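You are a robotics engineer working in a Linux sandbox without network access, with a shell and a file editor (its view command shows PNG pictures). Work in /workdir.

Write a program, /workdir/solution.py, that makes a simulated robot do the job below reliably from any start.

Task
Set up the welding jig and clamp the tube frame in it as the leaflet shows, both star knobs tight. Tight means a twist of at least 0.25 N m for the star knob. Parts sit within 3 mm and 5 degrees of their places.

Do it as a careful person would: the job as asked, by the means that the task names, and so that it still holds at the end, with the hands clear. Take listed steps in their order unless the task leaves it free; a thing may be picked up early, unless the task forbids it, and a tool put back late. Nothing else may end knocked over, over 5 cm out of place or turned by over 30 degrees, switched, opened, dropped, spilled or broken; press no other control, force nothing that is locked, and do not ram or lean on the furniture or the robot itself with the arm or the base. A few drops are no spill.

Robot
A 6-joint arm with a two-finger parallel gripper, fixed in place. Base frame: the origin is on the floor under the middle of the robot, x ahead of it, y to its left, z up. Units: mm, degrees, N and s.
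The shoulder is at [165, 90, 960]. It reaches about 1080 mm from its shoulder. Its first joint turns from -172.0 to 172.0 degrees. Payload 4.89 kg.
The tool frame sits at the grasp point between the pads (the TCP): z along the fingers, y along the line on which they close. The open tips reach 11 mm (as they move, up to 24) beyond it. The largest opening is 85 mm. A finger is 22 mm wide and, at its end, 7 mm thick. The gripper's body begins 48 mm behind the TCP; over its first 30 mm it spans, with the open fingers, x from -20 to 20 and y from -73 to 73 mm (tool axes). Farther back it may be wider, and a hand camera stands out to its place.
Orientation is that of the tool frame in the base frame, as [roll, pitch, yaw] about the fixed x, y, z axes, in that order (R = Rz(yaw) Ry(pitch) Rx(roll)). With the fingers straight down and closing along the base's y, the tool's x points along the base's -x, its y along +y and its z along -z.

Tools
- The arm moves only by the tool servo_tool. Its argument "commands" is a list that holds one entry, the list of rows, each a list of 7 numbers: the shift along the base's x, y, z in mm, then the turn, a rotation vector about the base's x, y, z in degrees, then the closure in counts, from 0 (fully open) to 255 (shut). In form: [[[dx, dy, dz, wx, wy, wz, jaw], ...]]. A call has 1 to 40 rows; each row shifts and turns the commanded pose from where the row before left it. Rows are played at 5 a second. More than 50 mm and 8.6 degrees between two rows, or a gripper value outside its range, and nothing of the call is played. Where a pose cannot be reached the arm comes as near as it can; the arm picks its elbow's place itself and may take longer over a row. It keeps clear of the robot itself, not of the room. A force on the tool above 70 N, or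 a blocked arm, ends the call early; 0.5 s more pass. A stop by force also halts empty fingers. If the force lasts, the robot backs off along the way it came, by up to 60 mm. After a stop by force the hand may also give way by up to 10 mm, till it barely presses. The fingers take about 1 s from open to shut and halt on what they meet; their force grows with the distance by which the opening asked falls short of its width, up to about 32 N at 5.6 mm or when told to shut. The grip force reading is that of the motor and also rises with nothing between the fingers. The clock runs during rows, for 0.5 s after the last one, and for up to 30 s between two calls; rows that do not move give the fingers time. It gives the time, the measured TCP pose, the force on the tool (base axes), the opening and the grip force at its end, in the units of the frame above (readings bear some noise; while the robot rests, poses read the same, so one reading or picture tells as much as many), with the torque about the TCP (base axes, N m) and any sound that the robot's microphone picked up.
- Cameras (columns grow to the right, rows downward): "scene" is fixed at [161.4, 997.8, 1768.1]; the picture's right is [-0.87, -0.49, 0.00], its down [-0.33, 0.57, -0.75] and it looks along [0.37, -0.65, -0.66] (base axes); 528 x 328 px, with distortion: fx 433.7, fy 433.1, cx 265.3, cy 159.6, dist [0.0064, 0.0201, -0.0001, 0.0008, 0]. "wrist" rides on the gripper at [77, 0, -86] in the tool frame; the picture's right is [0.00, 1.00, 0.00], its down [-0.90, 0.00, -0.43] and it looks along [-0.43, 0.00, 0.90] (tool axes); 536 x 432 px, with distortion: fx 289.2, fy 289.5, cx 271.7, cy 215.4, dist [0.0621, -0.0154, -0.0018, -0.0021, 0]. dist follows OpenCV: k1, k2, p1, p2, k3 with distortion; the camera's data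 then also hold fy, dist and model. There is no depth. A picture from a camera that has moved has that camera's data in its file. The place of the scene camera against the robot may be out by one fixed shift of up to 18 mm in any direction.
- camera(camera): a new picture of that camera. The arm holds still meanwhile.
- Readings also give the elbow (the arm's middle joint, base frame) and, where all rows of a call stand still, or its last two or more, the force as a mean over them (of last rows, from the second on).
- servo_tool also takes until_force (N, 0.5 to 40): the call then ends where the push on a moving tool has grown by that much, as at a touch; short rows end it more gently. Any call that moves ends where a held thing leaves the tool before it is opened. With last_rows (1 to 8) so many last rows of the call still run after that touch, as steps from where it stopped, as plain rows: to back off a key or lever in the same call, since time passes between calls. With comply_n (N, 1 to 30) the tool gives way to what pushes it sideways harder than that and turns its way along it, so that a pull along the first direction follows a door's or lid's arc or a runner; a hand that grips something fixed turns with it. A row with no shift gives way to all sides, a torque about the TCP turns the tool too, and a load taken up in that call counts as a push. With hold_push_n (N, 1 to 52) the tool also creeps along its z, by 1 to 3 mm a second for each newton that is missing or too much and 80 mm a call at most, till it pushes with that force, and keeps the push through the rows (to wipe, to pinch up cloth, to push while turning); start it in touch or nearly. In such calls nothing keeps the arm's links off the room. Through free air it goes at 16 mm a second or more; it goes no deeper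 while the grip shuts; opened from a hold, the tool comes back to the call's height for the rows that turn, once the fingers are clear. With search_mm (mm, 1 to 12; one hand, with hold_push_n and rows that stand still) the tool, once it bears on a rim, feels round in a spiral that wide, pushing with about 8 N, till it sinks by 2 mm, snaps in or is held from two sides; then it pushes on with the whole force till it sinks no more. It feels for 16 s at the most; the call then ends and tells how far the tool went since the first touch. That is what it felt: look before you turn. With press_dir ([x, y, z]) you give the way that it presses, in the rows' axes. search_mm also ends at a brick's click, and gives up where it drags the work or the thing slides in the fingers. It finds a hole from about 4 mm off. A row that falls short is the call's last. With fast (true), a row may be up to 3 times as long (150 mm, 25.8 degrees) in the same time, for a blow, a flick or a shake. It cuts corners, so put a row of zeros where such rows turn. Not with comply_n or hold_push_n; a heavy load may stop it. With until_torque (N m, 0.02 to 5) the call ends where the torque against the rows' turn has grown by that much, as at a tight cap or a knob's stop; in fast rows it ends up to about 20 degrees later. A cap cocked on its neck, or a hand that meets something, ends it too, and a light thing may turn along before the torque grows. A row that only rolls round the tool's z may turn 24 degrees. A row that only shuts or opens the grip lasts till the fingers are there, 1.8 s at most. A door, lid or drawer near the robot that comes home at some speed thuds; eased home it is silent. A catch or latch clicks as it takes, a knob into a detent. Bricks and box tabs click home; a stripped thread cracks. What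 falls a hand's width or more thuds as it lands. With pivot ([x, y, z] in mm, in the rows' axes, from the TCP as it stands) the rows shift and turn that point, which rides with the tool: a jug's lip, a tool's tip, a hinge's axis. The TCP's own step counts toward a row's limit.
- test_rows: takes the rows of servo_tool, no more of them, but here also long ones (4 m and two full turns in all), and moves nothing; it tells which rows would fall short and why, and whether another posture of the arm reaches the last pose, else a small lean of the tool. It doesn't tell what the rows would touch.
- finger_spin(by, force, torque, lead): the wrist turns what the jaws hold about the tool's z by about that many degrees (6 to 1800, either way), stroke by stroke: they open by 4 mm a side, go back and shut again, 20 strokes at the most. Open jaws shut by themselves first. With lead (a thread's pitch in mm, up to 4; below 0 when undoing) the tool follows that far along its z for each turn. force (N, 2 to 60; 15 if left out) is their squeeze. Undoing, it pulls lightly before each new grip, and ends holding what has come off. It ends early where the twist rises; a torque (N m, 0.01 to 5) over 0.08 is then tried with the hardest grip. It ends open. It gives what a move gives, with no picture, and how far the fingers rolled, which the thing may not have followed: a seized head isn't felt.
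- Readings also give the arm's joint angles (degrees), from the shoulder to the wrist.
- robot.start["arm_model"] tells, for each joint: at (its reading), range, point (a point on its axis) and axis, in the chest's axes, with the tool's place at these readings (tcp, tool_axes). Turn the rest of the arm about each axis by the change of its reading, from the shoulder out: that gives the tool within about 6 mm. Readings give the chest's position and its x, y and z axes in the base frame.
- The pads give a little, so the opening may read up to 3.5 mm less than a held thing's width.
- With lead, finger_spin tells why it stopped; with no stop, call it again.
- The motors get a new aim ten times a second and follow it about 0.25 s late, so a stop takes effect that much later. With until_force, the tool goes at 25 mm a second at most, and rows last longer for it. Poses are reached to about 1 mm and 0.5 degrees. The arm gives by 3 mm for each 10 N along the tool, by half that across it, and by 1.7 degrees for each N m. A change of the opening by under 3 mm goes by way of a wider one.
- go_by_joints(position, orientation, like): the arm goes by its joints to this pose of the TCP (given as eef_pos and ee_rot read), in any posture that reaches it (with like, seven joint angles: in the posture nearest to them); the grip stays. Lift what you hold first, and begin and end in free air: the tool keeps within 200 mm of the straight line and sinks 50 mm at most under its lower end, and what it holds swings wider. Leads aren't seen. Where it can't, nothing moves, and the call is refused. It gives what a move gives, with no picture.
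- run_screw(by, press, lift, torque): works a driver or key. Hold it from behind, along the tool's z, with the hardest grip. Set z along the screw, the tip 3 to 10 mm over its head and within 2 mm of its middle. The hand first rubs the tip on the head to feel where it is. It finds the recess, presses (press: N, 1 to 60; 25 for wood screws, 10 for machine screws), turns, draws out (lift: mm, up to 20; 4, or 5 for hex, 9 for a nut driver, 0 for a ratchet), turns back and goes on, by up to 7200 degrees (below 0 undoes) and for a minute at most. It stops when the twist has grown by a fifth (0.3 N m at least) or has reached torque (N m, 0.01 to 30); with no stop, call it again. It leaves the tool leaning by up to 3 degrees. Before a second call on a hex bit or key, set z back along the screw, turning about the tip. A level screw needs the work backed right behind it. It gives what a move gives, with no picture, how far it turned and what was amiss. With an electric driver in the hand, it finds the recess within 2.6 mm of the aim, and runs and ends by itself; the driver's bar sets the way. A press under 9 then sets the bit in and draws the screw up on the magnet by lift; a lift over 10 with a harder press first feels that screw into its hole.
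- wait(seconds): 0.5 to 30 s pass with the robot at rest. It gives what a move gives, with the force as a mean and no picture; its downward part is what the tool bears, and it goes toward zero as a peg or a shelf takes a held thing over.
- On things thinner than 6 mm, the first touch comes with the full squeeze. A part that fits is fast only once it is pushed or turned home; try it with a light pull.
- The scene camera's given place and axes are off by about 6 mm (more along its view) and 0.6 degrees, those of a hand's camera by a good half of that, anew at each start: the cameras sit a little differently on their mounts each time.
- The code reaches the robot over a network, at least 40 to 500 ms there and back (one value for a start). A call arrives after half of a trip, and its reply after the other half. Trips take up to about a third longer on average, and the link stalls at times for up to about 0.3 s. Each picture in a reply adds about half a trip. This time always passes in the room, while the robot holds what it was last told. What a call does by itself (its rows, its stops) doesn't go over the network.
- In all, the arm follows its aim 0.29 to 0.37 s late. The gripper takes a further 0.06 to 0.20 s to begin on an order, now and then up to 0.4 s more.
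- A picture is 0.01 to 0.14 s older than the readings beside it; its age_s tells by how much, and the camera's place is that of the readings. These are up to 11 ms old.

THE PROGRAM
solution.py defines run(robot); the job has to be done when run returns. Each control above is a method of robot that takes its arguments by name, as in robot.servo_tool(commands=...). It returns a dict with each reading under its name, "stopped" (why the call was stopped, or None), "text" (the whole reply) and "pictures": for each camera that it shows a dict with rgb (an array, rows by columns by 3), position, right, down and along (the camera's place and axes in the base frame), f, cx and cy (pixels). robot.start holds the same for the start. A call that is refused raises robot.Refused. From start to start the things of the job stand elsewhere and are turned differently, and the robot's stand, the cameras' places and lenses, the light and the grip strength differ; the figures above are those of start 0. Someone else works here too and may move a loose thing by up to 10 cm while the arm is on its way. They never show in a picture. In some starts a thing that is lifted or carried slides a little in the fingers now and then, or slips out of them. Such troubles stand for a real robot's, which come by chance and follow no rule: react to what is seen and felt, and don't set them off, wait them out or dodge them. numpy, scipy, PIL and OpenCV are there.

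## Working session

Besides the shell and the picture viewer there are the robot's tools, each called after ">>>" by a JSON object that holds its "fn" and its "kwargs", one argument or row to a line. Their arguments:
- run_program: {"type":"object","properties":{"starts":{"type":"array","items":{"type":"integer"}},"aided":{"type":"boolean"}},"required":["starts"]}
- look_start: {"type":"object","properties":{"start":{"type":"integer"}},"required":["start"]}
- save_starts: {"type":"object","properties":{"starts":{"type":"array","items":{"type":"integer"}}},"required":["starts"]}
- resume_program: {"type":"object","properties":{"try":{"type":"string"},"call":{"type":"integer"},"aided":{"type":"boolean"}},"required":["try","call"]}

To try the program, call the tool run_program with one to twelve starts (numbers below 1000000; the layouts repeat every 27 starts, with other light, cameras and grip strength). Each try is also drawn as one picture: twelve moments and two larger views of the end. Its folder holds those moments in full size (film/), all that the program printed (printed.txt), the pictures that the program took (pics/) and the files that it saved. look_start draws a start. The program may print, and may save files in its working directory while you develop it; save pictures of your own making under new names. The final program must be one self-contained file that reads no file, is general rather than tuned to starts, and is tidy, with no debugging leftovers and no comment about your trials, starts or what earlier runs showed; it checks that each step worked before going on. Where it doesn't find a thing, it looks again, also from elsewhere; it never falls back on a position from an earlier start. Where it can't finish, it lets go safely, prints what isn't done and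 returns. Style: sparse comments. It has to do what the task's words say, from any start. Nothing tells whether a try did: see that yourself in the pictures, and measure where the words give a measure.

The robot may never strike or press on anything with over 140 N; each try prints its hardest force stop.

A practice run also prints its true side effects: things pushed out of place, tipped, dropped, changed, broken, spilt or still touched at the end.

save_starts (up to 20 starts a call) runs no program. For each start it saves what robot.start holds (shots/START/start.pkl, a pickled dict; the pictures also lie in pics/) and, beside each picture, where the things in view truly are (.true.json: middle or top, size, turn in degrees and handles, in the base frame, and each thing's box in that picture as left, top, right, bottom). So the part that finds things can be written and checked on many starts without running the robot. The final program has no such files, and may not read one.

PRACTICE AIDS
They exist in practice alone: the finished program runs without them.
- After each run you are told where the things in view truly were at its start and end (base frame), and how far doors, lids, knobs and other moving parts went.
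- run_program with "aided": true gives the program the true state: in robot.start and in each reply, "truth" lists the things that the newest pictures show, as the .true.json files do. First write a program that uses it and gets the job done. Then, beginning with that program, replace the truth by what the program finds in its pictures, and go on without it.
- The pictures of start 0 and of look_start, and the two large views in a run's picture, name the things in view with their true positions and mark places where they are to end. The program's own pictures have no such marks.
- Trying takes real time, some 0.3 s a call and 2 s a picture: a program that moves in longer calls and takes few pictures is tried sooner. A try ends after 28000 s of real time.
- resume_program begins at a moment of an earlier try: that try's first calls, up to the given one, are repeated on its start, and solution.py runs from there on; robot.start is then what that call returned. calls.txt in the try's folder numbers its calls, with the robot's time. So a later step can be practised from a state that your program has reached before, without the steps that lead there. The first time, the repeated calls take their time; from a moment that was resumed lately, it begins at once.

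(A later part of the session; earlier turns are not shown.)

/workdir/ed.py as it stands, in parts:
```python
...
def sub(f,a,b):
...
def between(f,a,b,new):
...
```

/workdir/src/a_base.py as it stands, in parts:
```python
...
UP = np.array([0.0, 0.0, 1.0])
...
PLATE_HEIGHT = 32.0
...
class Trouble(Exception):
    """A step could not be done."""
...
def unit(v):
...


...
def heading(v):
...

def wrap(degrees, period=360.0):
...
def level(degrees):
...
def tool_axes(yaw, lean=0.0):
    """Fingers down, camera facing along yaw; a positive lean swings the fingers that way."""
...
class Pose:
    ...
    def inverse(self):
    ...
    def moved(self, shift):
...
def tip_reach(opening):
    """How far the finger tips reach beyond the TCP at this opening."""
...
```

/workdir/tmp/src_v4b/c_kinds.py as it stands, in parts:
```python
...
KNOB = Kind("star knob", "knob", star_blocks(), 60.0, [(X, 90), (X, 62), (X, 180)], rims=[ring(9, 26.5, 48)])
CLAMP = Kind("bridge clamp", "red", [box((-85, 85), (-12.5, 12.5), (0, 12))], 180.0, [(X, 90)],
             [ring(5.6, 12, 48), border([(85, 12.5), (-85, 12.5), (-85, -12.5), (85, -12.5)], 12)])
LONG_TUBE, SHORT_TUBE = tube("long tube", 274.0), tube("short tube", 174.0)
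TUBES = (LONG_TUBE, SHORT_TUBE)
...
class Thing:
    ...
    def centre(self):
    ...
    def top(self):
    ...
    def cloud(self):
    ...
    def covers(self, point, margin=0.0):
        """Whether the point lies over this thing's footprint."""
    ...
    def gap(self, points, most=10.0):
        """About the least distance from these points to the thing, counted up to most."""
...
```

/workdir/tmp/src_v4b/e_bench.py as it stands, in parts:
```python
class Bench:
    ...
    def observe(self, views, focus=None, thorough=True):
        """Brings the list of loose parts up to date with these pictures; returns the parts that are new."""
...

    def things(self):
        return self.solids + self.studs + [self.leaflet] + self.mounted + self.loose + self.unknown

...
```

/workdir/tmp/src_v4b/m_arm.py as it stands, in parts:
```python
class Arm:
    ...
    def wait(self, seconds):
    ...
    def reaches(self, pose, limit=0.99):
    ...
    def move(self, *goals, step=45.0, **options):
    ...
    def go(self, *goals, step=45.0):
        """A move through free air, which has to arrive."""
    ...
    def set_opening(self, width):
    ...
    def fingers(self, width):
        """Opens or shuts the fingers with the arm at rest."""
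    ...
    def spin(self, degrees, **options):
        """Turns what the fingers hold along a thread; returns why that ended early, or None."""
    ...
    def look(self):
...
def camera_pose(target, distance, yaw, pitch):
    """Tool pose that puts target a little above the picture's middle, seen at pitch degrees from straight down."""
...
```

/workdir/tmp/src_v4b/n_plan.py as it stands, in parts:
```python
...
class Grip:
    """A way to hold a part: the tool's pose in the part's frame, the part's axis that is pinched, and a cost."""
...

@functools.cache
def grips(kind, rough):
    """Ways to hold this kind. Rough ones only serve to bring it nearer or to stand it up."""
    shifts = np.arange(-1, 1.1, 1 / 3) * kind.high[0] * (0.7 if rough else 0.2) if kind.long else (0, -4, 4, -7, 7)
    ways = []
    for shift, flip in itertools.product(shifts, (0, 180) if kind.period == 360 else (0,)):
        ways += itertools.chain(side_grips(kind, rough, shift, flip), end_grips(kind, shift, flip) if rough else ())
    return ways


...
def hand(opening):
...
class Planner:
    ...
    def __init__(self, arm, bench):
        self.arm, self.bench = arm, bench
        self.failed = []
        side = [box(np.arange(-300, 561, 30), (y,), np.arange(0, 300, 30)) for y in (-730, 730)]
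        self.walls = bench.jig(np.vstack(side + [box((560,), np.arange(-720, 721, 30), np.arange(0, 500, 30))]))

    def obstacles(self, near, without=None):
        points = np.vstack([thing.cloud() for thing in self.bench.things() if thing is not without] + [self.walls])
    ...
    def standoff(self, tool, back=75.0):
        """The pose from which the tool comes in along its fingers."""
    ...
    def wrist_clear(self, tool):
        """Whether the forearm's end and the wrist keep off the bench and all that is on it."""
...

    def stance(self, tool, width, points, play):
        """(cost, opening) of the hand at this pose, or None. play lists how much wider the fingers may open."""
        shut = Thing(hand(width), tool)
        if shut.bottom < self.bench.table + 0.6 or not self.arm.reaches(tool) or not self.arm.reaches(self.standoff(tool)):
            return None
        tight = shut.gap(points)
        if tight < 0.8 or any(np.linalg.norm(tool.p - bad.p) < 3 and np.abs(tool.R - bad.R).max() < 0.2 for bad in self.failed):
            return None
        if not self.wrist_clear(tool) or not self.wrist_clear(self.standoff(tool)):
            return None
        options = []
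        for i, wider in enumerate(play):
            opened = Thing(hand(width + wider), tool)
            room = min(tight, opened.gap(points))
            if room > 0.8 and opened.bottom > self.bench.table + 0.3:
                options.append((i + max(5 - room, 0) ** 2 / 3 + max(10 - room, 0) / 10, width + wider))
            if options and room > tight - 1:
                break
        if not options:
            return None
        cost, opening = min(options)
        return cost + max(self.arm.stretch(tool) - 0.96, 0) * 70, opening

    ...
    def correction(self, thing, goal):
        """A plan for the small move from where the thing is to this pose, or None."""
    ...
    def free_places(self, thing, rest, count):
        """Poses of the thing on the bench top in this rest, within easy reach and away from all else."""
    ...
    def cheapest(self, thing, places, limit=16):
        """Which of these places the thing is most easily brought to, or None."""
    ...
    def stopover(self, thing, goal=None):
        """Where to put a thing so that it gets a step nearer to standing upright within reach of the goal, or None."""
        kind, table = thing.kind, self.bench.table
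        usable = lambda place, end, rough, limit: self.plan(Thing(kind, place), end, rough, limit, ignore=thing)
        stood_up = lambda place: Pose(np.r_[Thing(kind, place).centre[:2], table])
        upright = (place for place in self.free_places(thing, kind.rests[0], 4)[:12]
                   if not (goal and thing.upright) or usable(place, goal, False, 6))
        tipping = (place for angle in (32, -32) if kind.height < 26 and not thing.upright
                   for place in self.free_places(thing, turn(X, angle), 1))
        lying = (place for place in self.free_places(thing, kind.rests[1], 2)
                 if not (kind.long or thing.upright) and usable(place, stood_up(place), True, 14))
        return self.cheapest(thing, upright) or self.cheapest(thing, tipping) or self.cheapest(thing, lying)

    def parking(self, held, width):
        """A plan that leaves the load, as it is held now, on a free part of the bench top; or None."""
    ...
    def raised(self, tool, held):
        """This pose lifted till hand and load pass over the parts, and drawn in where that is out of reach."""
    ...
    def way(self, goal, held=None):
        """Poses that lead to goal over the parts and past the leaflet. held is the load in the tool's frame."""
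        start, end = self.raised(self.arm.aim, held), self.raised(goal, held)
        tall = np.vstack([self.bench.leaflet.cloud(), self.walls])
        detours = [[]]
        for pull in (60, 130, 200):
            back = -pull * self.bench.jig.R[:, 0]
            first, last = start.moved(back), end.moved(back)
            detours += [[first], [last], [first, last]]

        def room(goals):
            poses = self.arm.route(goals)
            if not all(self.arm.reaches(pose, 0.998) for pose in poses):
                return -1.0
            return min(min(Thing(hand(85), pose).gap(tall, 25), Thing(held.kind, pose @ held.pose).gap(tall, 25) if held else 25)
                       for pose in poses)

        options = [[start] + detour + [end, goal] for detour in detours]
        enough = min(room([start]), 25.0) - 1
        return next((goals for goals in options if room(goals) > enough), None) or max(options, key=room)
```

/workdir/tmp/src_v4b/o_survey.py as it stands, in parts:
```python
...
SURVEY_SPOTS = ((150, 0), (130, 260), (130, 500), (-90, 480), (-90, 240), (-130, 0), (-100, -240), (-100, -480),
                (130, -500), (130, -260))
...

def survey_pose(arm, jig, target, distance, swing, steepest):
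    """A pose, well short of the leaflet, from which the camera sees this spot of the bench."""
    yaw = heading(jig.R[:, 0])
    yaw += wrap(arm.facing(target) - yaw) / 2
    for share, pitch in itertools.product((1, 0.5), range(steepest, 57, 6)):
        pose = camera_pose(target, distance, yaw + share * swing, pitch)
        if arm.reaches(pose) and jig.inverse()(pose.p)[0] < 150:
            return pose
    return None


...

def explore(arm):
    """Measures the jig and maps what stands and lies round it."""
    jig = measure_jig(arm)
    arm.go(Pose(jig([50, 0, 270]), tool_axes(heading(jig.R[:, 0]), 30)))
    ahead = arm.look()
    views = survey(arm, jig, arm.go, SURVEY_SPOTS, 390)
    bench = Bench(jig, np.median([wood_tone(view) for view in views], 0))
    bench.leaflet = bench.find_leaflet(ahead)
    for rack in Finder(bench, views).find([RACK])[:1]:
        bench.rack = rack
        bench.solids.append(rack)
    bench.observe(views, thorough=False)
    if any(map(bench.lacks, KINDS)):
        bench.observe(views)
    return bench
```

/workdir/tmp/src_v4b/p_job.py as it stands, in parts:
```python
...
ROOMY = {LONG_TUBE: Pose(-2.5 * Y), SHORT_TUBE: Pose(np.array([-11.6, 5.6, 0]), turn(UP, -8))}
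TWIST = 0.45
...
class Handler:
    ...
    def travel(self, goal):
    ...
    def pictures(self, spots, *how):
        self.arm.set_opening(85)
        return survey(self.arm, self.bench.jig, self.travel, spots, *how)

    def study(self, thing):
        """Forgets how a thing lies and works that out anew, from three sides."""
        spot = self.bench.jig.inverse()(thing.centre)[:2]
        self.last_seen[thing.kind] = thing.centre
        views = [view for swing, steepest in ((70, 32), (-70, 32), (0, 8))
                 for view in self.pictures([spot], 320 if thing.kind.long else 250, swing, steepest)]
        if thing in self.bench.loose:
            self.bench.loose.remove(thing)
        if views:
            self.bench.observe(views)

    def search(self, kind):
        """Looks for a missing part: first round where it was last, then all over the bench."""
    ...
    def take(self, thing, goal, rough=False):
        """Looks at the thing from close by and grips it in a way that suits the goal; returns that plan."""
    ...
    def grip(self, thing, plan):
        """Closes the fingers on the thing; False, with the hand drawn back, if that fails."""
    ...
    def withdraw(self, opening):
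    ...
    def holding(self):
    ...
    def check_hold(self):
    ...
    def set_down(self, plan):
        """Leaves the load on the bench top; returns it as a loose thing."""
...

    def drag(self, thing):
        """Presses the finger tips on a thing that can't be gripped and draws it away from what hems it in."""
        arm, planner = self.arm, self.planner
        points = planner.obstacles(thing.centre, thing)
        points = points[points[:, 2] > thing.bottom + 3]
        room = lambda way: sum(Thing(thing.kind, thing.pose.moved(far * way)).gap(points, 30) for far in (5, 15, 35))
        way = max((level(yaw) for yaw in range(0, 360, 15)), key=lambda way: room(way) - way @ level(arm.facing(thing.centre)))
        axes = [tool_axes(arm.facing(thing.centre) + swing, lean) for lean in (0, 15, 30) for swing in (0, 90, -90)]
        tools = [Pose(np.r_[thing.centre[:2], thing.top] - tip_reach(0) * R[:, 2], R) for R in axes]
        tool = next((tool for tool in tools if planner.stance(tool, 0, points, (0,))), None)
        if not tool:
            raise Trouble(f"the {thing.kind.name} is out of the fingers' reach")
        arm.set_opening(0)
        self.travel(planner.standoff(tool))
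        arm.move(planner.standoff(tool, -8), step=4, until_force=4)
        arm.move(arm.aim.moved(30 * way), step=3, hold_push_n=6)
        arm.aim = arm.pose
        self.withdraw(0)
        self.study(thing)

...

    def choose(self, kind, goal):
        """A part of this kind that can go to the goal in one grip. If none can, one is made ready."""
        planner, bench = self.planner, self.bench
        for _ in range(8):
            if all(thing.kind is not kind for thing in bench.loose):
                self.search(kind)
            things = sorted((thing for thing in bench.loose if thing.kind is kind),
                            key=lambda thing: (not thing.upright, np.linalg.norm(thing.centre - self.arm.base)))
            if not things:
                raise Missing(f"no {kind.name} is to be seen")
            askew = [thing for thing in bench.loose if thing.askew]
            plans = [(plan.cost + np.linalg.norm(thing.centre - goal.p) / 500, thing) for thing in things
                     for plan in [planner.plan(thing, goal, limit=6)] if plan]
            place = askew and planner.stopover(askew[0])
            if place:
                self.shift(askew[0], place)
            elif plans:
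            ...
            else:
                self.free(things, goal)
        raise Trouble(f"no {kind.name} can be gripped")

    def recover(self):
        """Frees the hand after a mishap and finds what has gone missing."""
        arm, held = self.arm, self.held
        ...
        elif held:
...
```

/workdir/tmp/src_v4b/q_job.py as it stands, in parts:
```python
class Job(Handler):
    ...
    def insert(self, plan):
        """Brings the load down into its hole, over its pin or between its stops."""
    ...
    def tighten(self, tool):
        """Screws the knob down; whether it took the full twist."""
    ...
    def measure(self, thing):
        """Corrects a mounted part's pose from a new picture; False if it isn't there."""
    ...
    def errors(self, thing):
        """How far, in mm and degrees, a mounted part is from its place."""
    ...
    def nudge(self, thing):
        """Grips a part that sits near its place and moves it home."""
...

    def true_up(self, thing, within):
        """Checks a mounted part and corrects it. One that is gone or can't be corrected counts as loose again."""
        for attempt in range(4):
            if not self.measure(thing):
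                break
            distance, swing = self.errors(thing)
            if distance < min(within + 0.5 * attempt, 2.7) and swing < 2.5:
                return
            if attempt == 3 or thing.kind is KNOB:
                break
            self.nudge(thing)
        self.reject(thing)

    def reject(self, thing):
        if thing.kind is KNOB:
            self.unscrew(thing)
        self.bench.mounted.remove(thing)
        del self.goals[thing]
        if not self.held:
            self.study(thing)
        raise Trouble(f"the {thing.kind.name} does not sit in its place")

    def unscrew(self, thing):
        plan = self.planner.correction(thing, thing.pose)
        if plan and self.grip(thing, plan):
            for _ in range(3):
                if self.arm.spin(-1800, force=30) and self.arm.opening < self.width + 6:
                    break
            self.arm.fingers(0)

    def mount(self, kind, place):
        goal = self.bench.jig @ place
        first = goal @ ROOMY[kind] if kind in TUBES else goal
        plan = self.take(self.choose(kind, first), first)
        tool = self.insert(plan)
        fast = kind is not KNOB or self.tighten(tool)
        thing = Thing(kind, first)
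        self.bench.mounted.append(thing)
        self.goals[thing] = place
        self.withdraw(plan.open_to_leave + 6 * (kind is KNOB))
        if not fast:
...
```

View /workdir/tmp/a.png

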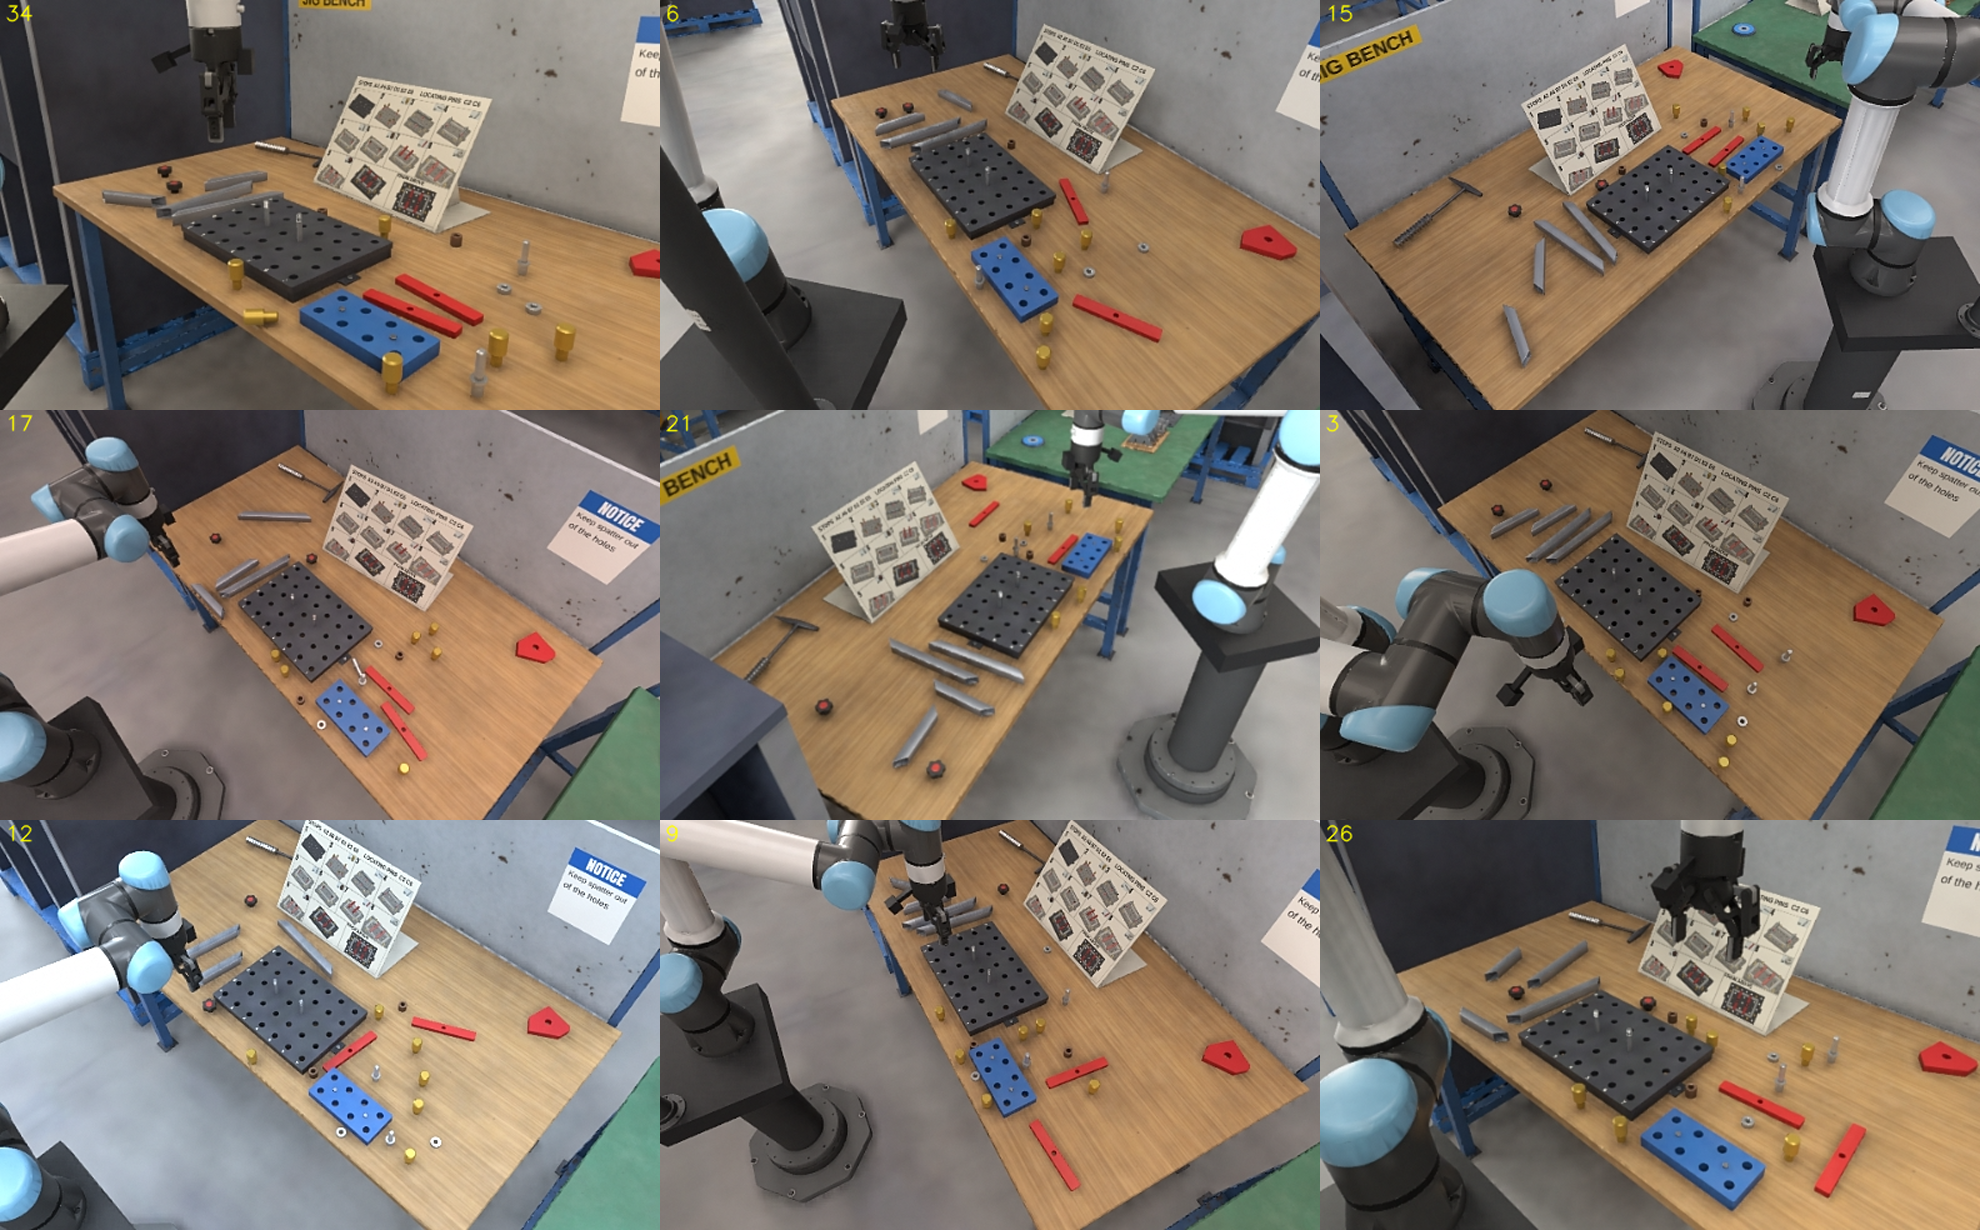

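```bash
cd /workdir && python - <<'E'
from ed import *
# survey poses
between('o_survey.py','def survey_pose(','def explore(','''def survey_pose(arm, jig, roomy, target, distance, swing, steepest):
    """A pose, well short of the leaflet or else roomy, from which the camera sees this spot of the bench."""
    yaw = heading(jig.R[:, 0])
    yaw += wrap(arm.facing(target) - yaw) / 2
    for share, pitch in itertools.product((1, 0.5), range(steepest, 57, 6)):
        pose = camera_pose(target, distance, yaw + share * swing, pitch)
        if arm.reaches(pose) and (jig.inverse()(pose.p)[0] < 150 or roomy(pose)):
            return pose
    return None


def survey(arm, jig, go, roomy, spots, distance, swing=0.0, steepest=8):
    """Pictures of these spots of the bench top, which are given in the jig's frame."""
    views = []
    for x, y in spots:
        pose = survey_pose(arm, jig, roomy, jig([x, y, -PLATE_HEIGHT]), distance, swing, steepest)
        if pose:
            go(pose)
            views.append(arm.look())
    return views


''')
sub('o_survey.py','survey(arm, jig, arm.go, SURVEY_SPOTS, 390)','survey(arm, jig, arm.go, lambda pose: False, SURVEY_SPOTS, 390)')
# bench
sub('e_bench.py','''    def things(self):''','''    def on_jig(self, thing):
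        return thing.bottom > self.table + 8 and self.plate.covers(thing.centre, 30)

    def things(self):''')
# planner
sub('n_plan.py','''np.arange(0, 500, 30))]))
''','''np.arange(0, 500, 30))]))
        self.tall = np.vstack([bench.leaflet.cloud(), self.walls])
''')
sub('n_plan.py','''    def stance(self, tool''','''    def clearance(self, tool, held, most):
        """How far hand and load keep from the leaflet and the walls, counted up to most."""
        load = [Thing(held.kind, tool @ held.pose)] if held else []
        return min(thing.gap(self.tall, most) for thing in [Thing(hand(85), tool)] + load)

    def roomy(self, tool):
        return self.clearance(tool, None, 40) >= 40 and self.wrist_clear(tool)

    def covered(self, thing):
        """Whether a tube or a clamp keeps this thing from being lifted."""
        return any(Thing(thing.kind, thing.pose.moved(rise * UP)).gap(other.cloud()) < -3
                   for other in self.bench.mounted + self.bench.loose if other.kind.long and other is not thing
                   for rise in (10, 20, 30))

    def stance(self, tool''')
sub('n_plan.py','''        tall = np.vstack([self.bench.leaflet.cloud(), self.walls])
        detours''','''        detours''')
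between('n_plan.py','            return min(min(Thing(hand(85), pose).gap(tall','        options = [[start]','''            return min(self.clearance(pose, held, 25) for pose in poses)

''')
sub('n_plan.py','''        kind, table = thing.kind, self.bench.table
''','''        if self.covered(thing):
            return None
        kind, table = thing.kind, self.bench.table
''')
sub('n_plan.py','''        return self.cheapest(thing, upright) or self.cheapest(thing, tipping) or self.cheapest(thing, lying)
''','''        aside = self.free_places(thing, thing.pose.R, 1)[::3] if self.bench.on_jig(thing) else ()
        return next(filter(None, (self.cheapest(thing, places) for places in (upright, tipping, lying, aside))), None)

    def dragging(self, thing):
        """(tool pose, shift) with which the finger tips draw the thing to where it has the most room, or None."""
        around = self.obstacles(thing.centre, thing)
        points, facing = around[around[:, 2] > thing.bottom + 3], self.arm.facing(thing.centre)
        room = lambda shift: Thing(thing.kind, thing.pose.moved(shift)).gap(points, 25)
        least, shares = min(room(np.zeros(3)), 0) - 0.5, (0.2, 0.4, 0.7, 1)
        shifts = [far * level(yaw) for yaw in range(0, 360, 15) for far in (12, 22, 35)]
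        shifts = [shift for shift in shifts
                  if self.bench.top.covers(thing.centre + shift, -15) and all(room(share * shift) > least for share in shares)]
        axes = [tool_axes(facing + swing, lean) for lean in (0, 15, 30) for swing in (0, 90, -90, 45, -45)]
        tools = [Pose(np.r_[thing.centre[:2], thing.top] - tip_reach(0) * R[:, 2], R) for R in axes]
        tools = [tool for tool in tools if self.stance(tool, 0, around, (0,))]
        for shift in sorted(shifts, key=lambda shift: shift @ level(facing) / 35 - room(shift)):
            for tool in tools:
                if all(Thing(hand(0), tool.moved(share * shift - 2 * UP)).gap(around) > 1 for share in shares):
                    return tool, shift
        return None
''')
sub('n_plan.py','''@functools.cache
def grips(kind, rough):''','''def hub_grip():
    """A grip on the hub of a knob that lies upside down."""
    axes = tool_axes(0, 180)
    return Grip(Pose((10 - tip_reach(22)) * UP, axes), Y, 22, 4.0)


@functools.cache
def grips(kind, rough):''')
sub('n_plan.py','''    ways = []
    for shift, flip''','''    ways = [hub_grip()] if rough and kind is KNOB else []
    for shift, flip''')
# handler
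sub('p_job.py','survey(self.arm, self.bench.jig, self.travel, spots, *how)','survey(self.arm, self.bench.jig, self.travel, self.planner.roomy, spots, *how)')
sub('p_job.py','''        if thing in self.bench.loose:
            self.bench.loose.remove(thing)
        if views:
            self.bench.observe(views)
''','''        if views:
            self.bench.loose = [other for other in self.bench.loose if other is not thing]
            self.bench.observe(views)
''')
between('p_job.py','    def drag(self, thing):','    def choose(','''    def park(self):
        """Leaves the load, as it is held now, on a free part of the bench top."""
        self.arm.go(self.planner.raised(self.arm.aim, self.held), step=10)
        self.check_hold()
        plan = self.planner.parking(self.held, self.width)
        if not plan:
            raise Trouble(f"there is no room to put down the {self.held.kind.name}")
        self.study(self.set_down(plan))

    def drag(self, thing):
        """Presses the finger tips on a thing that can't be gripped and draws it away from what hems it in."""
        arm, planner = self.arm, self.planner
        tool, shift = planner.dragging(thing) or (None, None)
        if not tool:
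            raise Trouble(f"the {thing.kind.name} is out of the fingers' reach")
        arm.set_opening(0)
        self.travel(planner.standoff(tool))
        arm.move(planner.standoff(tool, -8), step=4, until_force=4)
        arm.go(arm.aim.moved(-2 * UP))
        if arm.move(arm.aim.moved(shift), step=2.5, until_force=10):
            arm.go(arm.aim.moved(-2 * unit(shift)))
        self.withdraw(0)
        self.study(thing)

    def free(self, things, goal=None):
        """Shifts one of these things toward being ready for the goal, or a neighbour out of its way; whether it could."""
        gaps = {other: min(thing.gap(other.cloud(), 50) for thing in things) for other in self.bench.loose if other not in things}
        for thing in things + sorted((other for other in gaps if gaps[other] < 50), key=gaps.get):
            place = self.planner.stopover(thing, goal if thing in things else None)
            if place:
                self.shift(thing, place)
                return True
        return False

''')
sub('p_job.py','''            else:
                self.free(things, goal)
''','''            elif not self.free(things, goal):
                self.drag(things[0])
''')
between('p_job.py','    def recover(self):',None,'''    def empty_hand(self):
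        """Puts down the load, or notes where it left the fingers."""
        if self.holding():
            self.park()
        elif self.held:
            self.last_seen[self.held.kind], self.held = self.arm.pose(self.held.centre), None
            self.arm.wait(2.0)
''')
# job
between('q_job.py','    def true_up(',None,'''    def true_up(self, thing, within):
        """Checks a mounted part and corrects it. One that can't be corrected is taken off again."""
        clamped = thing.kind in (LONG_TUBE, CLAMP) and any(
            other.kind is KNOB and np.hypot(*(other.centre - thing.centre)[:2]) < 95 for other in self.bench.mounted)
        slacks = (0,) if thing.kind is KNOB else (1,) if clamped else (0, 0.3, 0.6, 1)
        for slack in slacks:
            if not self.measure(thing):
                self.forget(thing)
                raise Trouble(f"the {thing.kind.name} is not at its place")
            distance, swing = self.errors(thing)
            if distance < within + slack * (2.8 - within) and swing < 2.5 + 2 * slack:
                return
            if slack < slacks[-1]:
                self.nudge(thing)
        for other in self.mounted_after(thing.kind)[::-1] + [thing]:
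            self.take_off(other)
        raise Trouble(f"the {thing.kind.name} does not sit in its place")

    def forget(self, thing):
        self.bench.mounted.remove(thing)
        del self.goals[thing]
        self.last_seen[thing.kind] = thing.centre

    def take_off(self, thing):
        """Takes a mounted part out of the jig and leaves it on the bench top."""
        arm, plan = self.arm, self.planner.correction(thing, thing.pose)
        if not plan or not self.grip(thing, plan):
            if not self.measure(thing):
                self.forget(thing)
            raise Trouble(f"the {thing.kind.name} can't be taken off")
        if thing.kind is KNOB and not any("come off" in (arm.spin(-1800, force=30, torque=3 * TWIST) or "") for _ in range(4)):
            self.withdraw(plan.open_to_pick)
            raise Trouble("the star knob does not come off")
        self.forget(thing)
        self.park()

    def mount(self, kind, place):
        goal = self.bench.jig @ place
        first = goal @ ROOMY[kind] if kind in TUBES else goal
        plan = self.take(self.choose(kind, first), first)
        tool = self.insert(plan)
        fast = kind is not KNOB or self.tighten(tool)
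        thing = Thing(kind, first)
        self.bench.mounted.append(thing)
        self.goals[thing] = place
        self.unsure += [] if fast else [thing]
        self.withdraw(plan.open_to_leave + 6 * (kind is KNOB))
        self.true_up(thing, 1.2 if kind in TUBES else 1.6)
''')
E
```

```text
(no output)
```

```bash
cd /workdir && wc -l src/*.py *.py | tail -80 && cat src/q_job.py && cat src/z_run.py
```

```text
   233 src/a_base.py
   110 src/b_plate.py
   195 src/c_kinds.py
   364 src/d_find.py
   110 src/e_bench.py
    44 src/f_match.py
   159 src/m_arm.py
   303 src/n_plan.py
    80 src/o_survey.py
   206 src/p_job.py
   145 src/q_job.py
    15 src/z_run.py
    21 build.py
    84 dev.py
   100 devtail.py
     5 ed.py
    37 exp_survey.py
    26 explib.py
    34 exptail.py
    14 geo.py
    17 sheet.py
  2092 solution.py
    23 summ.py
    12 t1.py
     9 t10.py
    14 t11.py
    13 t12.py
    15 t13.py
     9 t14.py
    16 t15.py
    27 t16.py
    24 t17.py
    17 t18.py
    19 t19.py
    14 t2.py
    11 t20.py
    13 t21.py
     9 t22.py
    11 t23.py
    11 t24.py
     8 t25.py
    10 t26.py
    12 t27.py
    11 t28.py
    18 t29.py
    11 t3.py
    18 t30.py
    15 t31.py
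    16 t32.py
    12 t33.py
    17 t34.py
    11 t35.py
    16 t36.py
    22 t37.py
    10 t38.py
    15 t39.py
    23 t4.py
     7 t40.py
    14 t41.py
    25 t5.py
    22 t6.py
    18 t7.py
    15 t8.py
    23 t9.py
  5030 total


class Job(Handler):
    """Mounts the parts in the leaflet's order and checks each of them."""

    def __init__(self, arm, bench):
        super().__init__(arm, bench)
        self.goals = {}

    def open_places(self):
        return [(kind, place) for kind, places in PLACES.items() for place in places
                if not any(place is taken for taken in self.goals.values())]

    def aim_load(self, plan, slides):
        """Measures how the load sits in the fingers; returns the tool's pose that brings it to the plan's goal."""
        self.check_hold()
        view = self.arm.look()
        if self.held.kind not in TUBES:
            self.held.pose = seat_in_fingers(self.held, view, slides)
        return self.put(plan).moved(jig_offset(view, self.bench.jig))

    def feel_in(self, tool):
        """Works a part that has caught on an edge down into its place; returns by how much it stops short."""
        arm = self.arm
        arm.play([arm.aim] * 3, hold_push_n=10, search_mm=4, press_dir=[0, 0, -1])
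        arm.aim = arm.pose
        arm.move(Pose(np.r_[arm.pose.p[:2], tool.p[2] - 12], tool.R), step=2.5, until_force=8)
        self.check_hold()
        return arm.pose.p[2] - tool.p[2]

    def insert(self, plan):
        """Brings the load down into its hole, over its pin or between its stops."""
        kind, gripped = self.held.kind, self.held.pose
        bored = kind not in TUBES + (KNOB,)
        entered = ENTRY[KNOB] + 8 if kind is KNOB else min(ENTRY[kind] - 7, 18)
        for attempt in range(4):
            self.held.pose = gripped
            self.travel(plan.put.moved((ENTRY[kind] + 20) * UP))
            tool = self.aim_load(plan, slides=attempt != 1)
            if not self.planner.wrist_clear(tool):
                continue
            short = self.lower(tool, ENTRY[kind] + 2, 12)
            if short > 2 and bored:
                short = self.feel_in(tool)
            if short < (4 if bored and attempt < 2 else entered):
                return tool
            self.arm.go(tool.moved((ENTRY[kind] + 20) * UP), step=5)
        raise Trouble(f"the {kind.name} does not go into its place")

    def tighten(self, tool):
        """Screws the knob down; whether it took the full twist."""
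        for _ in range(4):
            why = self.arm.spin(1800, force=15, torque=TWIST) or ""
            if "torque asked for" in why or self.arm.pose.p[2] < tool.p[2] - 3:
                break
        return "torque asked for" in why

    def over(self, thing, other_side=False):
        """A pose from which the camera has a clear view of a mounted part."""
        yaws = heading(thing.pose.R[:, 0]) + np.array([0, 180]) if thing.kind.long else self.arm.facing(thing.centre) + np.array([0, 100])
        tools = sorted((Pose(thing.centre + 15 * UP, tool_axes(yaw)) for yaw in yaws), key=lambda tool: abs(self.arm.roll(tool)))
        tool = tools[1] if other_side and self.arm.reaches(tools[1]) else tools[0]
        return self.overview(tool) if thing.kind.long else self.planner.raised(self.planner.standoff(tool, 100), None)

    def measure(self, thing):
        """Corrects a mounted part's pose from a new picture; False if it isn't there."""
        self.arm.set_opening(85)
        for other_side in (False, True):
            self.travel(self.over(thing, other_side))
            view = self.arm.look()
            offset = jig_offset(view, self.bench.jig)
            seen = Thing(thing.kind, thing.pose.moved(offset))
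            if seat_on_jig(seen, view) > 0.55:
                thing.pose = seen.pose.moved(-offset)
                return True
        return False

    def errors(self, thing):
        """How far, in mm and degrees, a mounted part is from its place."""
        goal = self.bench.jig @ self.goals[thing]
        swing = wrap(heading(thing.pose.R[:, 0]) - heading(goal.R[:, 0]), 180) * thing.kind.long
        return np.linalg.norm(np.maximum(thing.pose.p - goal.p, [-np.inf, -np.inf, 0])), abs(swing)

    def nudge(self, thing):
        """Grips a part that sits near its place and moves it home."""
        arm, goal = self.arm, self.bench.jig @ self.goals[thing]
        plan = self.planner.correction(thing, goal @ Pose(0.3 * Y) if thing.kind in TUBES else goal)
        if plan and self.grip(thing, plan):
            tool = self.put(plan)
            if thing.kind.long:
                arm.move(tool, step=2, until_force=10)
                arm.settle(tool, 0.5)
            else:
                self.feel_in(tool)
            self.withdraw(plan.open_to_leave)
            thing.pose = goal

    def true_up(self, thing, within):
        """Checks a mounted part and corrects it. One that can't be corrected is taken off again."""
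        clamped = thing.kind in (LONG_TUBE, CLAMP) and any(
            other.kind is KNOB and np.hypot(*(other.centre - thing.centre)[:2]) < 95 for other in self.bench.mounted)
        slacks = (0,) if thing.kind is KNOB else (1,) if clamped else (0, 0.3, 0.6, 1)
        for slack in slacks:
            if not self.measure(thing):
                self.forget(thing)
                raise Trouble(f"the {thing.kind.name} is not at its place")
            distance, swing = self.errors(thing)
            if distance < within + slack * (2.8 - within) and swing < 2.5 + 2 * slack:
                return
            if slack < slacks[-1]:
                self.nudge(thing)
        for other in self.mounted_after(thing.kind)[::-1] + [thing]:
            self.take_off(other)
        raise Trouble(f"the {thing.kind.name} does not sit in its place")

    def forget(self, thing):
        self.bench.mounted.remove(thing)
        del self.goals[thing]
        self.last_seen[thing.kind] = thing.centre

    def take_off(self, thing):
        """Takes a mounted part out of the jig and leaves it on the bench top."""
        arm, plan = self.arm, self.planner.correction(thing, thing.pose)
        if not plan or not self.grip(thing, plan):
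            if not self.measure(thing):
                self.forget(thing)
            raise Trouble(f"the {thing.kind.name} can't be taken off")
        if thing.kind is KNOB and not any("come off" in (arm.spin(-1800, force=30, torque=3 * TWIST) or "") for _ in range(4)):
            self.withdraw(plan.open_to_pick)
            raise Trouble("the star knob does not come off")
        self.forget(thing)
        self.park()

    def mount(self, kind, place):
        goal = self.bench.jig @ place
        first = goal @ ROOMY[kind] if kind in TUBES else goal
        plan = self.take(self.choose(kind, first), first)
        tool = self.insert(plan)
        fast = kind is not KNOB or self.tighten(tool)
        thing = Thing(kind, first)
        self.bench.mounted.append(thing)
        self.goals[thing] = place
        self.unsure += [] if fast else [thing]
        self.withdraw(plan.open_to_leave + 6 * (kind is KNOB))
        self.true_up(thing, 1.2 if kind in TUBES else 1.6)


def run(robot):
    arm, job, faults = Arm(robot), None, []
    try:
        job = Job(arm, explore(arm))
        trouble = job.do()
        faults += [str(trouble)] if trouble else job.faults()
        job.stand_clear()
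    except Trouble as trouble:
        faults.append(str(trouble))
    left = [kind.name for kind, _ in job.open_places()] if job else [kind.name for kind in KINDS]
    if left:
        faults.append("still to be mounted: " + ", ".join(left))
    print("Not done: " + "; ".join(faults) if faults else "The frame is clamped in the jig and both knobs are tight.")
```

```bash
cd /workdir && cat src/p_job.py
```

```text
# Where a tube is first set down, seen from its place: off its stops and clear of the other tubes' ends.
ROOMY = {LONG_TUBE: Pose(-2.5 * Y), SHORT_TUBE: Pose(np.array([-11.6, 5.6, 0]), turn(UP, -8))}
TWIST = 0.45
FAR_SPOTS = ((330, -330), (330, -580), (100, -640), (-120, -620), (-130, -120), (-130, 120), (-120, 620), (100, 620),
             (330, 560), (330, 320), (220, 120), (220, -120))


class Handler:
    """Finds, takes, carries and sets down the loose parts."""

    def __init__(self, arm, bench):
        self.arm, self.bench = arm, bench
        self.planner = Planner(arm, bench)
        self.held = None
        self.width = 0.0
        self.last_seen = {}

    def travel(self, goal):
        self.arm.go(*self.planner.way(goal, self.held), step=20 if self.held else 45)

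    def overview(self, tool):
        """A pose over this grip from which a long part shows from end to end."""
        return self.planner.raised(Pose(tool([45, 0, -185]), tool.R), None)

    def pictures(self, spots, *how):
        self.arm.set_opening(85)
        return survey(self.arm, self.bench.jig, self.travel, self.planner.roomy, spots, *how)

    def study(self, thing):
        """Forgets how a thing lies and works that out anew, from three sides."""
        spot = self.bench.jig.inverse()(thing.centre)[:2]
        self.last_seen[thing.kind] = thing.centre
        views = [view for swing, steepest in ((70, 32), (-70, 32), (0, 8))
                 for view in self.pictures([spot], 320 if thing.kind.long else 250, swing, steepest)]
        if views:
            self.bench.loose = [other for other in self.bench.loose if other is not thing]
            self.bench.observe(views)

    def search(self, kind):
        """Looks for a missing part: first round where it was last, then all over the bench."""
        bench = self.bench
        spot = bench.jig.inverse()(self.last_seen.get(kind, bench.jig.p))[:2]
        around = np.clip(spot + ring(140, 0, 5)[:, :2], (-130, -600), (330, 600))
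        for spots, *how in (([spot], 360), (around, 300), (SURVEY_SPOTS, 390), (FAR_SPOTS, 330), (SURVEY_SPOTS, 330, 70, 26)):
            views = self.pictures(spots, *how) if bench.lacks(kind) else []
            for thing in bench.observe(views) if views else ():
                if thing.kind is kind and thing in bench.loose:
                    self.study(thing)

    def inspect(self, thing, pose):
        self.arm.set_opening(85)
        self.travel(pose)
        self.last_seen[thing.kind] = thing.centre
        new = self.bench.observe([self.arm.look()], focus=thing)
        if thing not in self.bench.loose:
            for other in new:
                if other.kind is thing.kind and other in self.bench.loose:
                    self.study(other)
            raise Trouble(f"the {thing.kind.name} is no longer where it was")

    def take(self, thing, goal, rough=False):
        """Looks at the thing from close by and grips it in a way that suits the goal; returns that plan."""
        planner = self.planner
        plan = planner.plan(thing, goal, rough)
        if plan and thing.kind.long:
            self.inspect(thing, self.overview(plan.pick))
            plan = planner.plan(thing, goal, rough)
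        if plan:
            self.inspect(thing, planner.standoff(plan.pick))
            plan = planner.plan(thing, goal, rough)
        if not plan:
            raise Trouble(f"there is no room to grip the {thing.kind.name}")
        if not self.grip(thing, plan):
            self.study(thing)
            raise Trouble(f"the fingers missed the {thing.kind.name}")
        self.bench.loose.remove(thing)
        return plan

    def grip(self, thing, plan):
        """Closes the fingers on the thing; False, with the hand drawn back, if that fails."""
        arm, standoff = self.arm, self.planner.standoff(plan.pick)
        arm.set_opening(plan.open_to_pick)
        if np.linalg.norm(arm.aim.p - standoff.p) > 25 or np.linalg.norm(turn_between(arm.aim.R, standoff.R)) > 10:
            self.travel(standoff)
        else:
            arm.play(arm.route([standoff]), rest=2)
        blocked = arm.move(plan.pick, step=5, until_force=6) and (plan.pick.p - arm.pose.p) @ plan.pick.R[:, 2] > 3
        if not blocked:
            arm.settle(plan.pick, 0.8)
            arm.fingers(0)
        if blocked or abs(arm.opening - plan.grip.width) > 4.5:
            self.planner.failed.append(plan.pick)
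            self.withdraw(plan.open_to_pick)
            return False
        nominal = plan.grip.tool.inverse()
        measured = arm.pose.inverse() @ plan.pick @ nominal
        self.held = Thing(thing.kind, Pose(np.array([measured.p[0], nominal.p[1], measured.p[2]]), nominal.R))
        self.width = arm.opening
        return True

    def withdraw(self, opening):
        arm = self.arm
        arm.fingers(opening)
        self.held = None
        arm.go(self.planner.standoff(arm.aim, 30), step=10)
        arm.go(self.planner.standoff(arm.aim, 45), step=25)

    def holding(self):
        return self.held is not None and self.arm.opening > 0.6 * self.width

    def check_hold(self):
        if not self.holding():
            raise Trouble(f"the {self.held.kind.name} has left the fingers")

    def put(self, plan):
        return plan.put @ plan.grip.tool.inverse() @ self.held.pose.inverse()

    def lower(self, tool, above, beyond):
        """Lowers the load till it bears; returns by how much it stops short of this pose."""
        if not self.arm.move(tool.moved(above * UP), step=10, until_force=8):
            self.arm.settle(tool.moved(above * UP), 0.4)
            self.arm.move(tool.moved(-beyond * UP), step=2.5, until_force=8)
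        self.check_hold()
        return self.arm.pose.p[2] - tool.p[2]

    def set_down(self, plan):
        """Leaves the load on the bench top; returns it as a loose thing."""
        self.travel(plan.put.moved(30 * UP))
        self.check_hold()
        thing = Thing(self.held.kind, plan.put @ plan.grip.tool.inverse())
        if self.lower(self.put(plan), 6, 20) > 12:
            self.bench.unknown.append(thing)
            raise Trouble(f"something is in the way where the {thing.kind.name} was to stand")
        self.withdraw(plan.open_to_leave)
        self.bench.loose.append(thing)
        return thing

    def shift(self, thing, place):
        """Puts a loose thing down at another place on the bench."""
        self.study(self.set_down(self.take(thing, place, rough=True)))

    def park(self):
        """Leaves the load, as it is held now, on a free part of the bench top."""
        self.arm.go(self.planner.raised(self.arm.aim, self.held), step=10)
        self.check_hold()
        plan = self.planner.parking(self.held, self.width)
        if not plan:
            raise Trouble(f"there is no room to put down the {self.held.kind.name}")
        self.study(self.set_down(plan))

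    def drag(self, thing):
        """Presses the finger tips on a thing that can't be gripped and draws it away from what hems it in."""
        arm, planner = self.arm, self.planner
        tool, shift = planner.dragging(thing) or (None, None)
        if not tool:
            raise Trouble(f"the {thing.kind.name} is out of the fingers' reach")
        arm.set_opening(0)
        self.travel(planner.standoff(tool))
        arm.move(planner.standoff(tool, -8), step=4, until_force=4)
        arm.go(arm.aim.moved(-2 * UP))
        if arm.move(arm.aim.moved(shift), step=2.5, until_force=10):
            arm.go(arm.aim.moved(-2 * unit(shift)))
        self.withdraw(0)
        self.study(thing)

    def free(self, things, goal=None):
        """Shifts one of these things toward being ready for the goal, or a neighbour out of its way; whether it could."""
        gaps = {other: min(thing.gap(other.cloud(), 50) for thing in things) for other in self.bench.loose if other not in things}
        for thing in things + sorted((other for other in gaps if gaps[other] < 50), key=gaps.get):
            place = self.planner.stopover(thing, goal if thing in things else None)
            if place:
                self.shift(thing, place)
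                return True
        return False

    def choose(self, kind, goal):
        """A part of this kind that can go to the goal in one grip. If none can, one is made ready."""
        planner, bench = self.planner, self.bench
        for _ in range(8):
            if all(thing.kind is not kind for thing in bench.loose):
                self.search(kind)
            things = sorted((thing for thing in bench.loose if thing.kind is kind),
                            key=lambda thing: (not thing.upright, np.linalg.norm(thing.centre - self.arm.base)))
            if not things:
                raise Missing(f"no {kind.name} is to be seen")
            askew = [thing for thing in bench.loose if thing.askew]
            plans = [(plan.cost + np.linalg.norm(thing.centre - goal.p) / 500, thing) for thing in things
                     for plan in [planner.plan(thing, goal, limit=6)] if plan]
            place = askew and planner.stopover(askew[0])
            if place:
                self.shift(askew[0], place)
            elif plans:
                return min(plans, key=lambda option: option[0])[1]
            elif not self.free(things, goal):
                self.drag(things[0])
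        raise Trouble(f"no {kind.name} can be gripped")

    def empty_hand(self):
        """Puts down the load, or notes where it left the fingers."""
        if self.holding():
            self.park()
        elif self.held:
            self.last_seen[self.held.kind], self.held = self.arm.pose(self.held.centre), None
            self.arm.wait(2.0)
```

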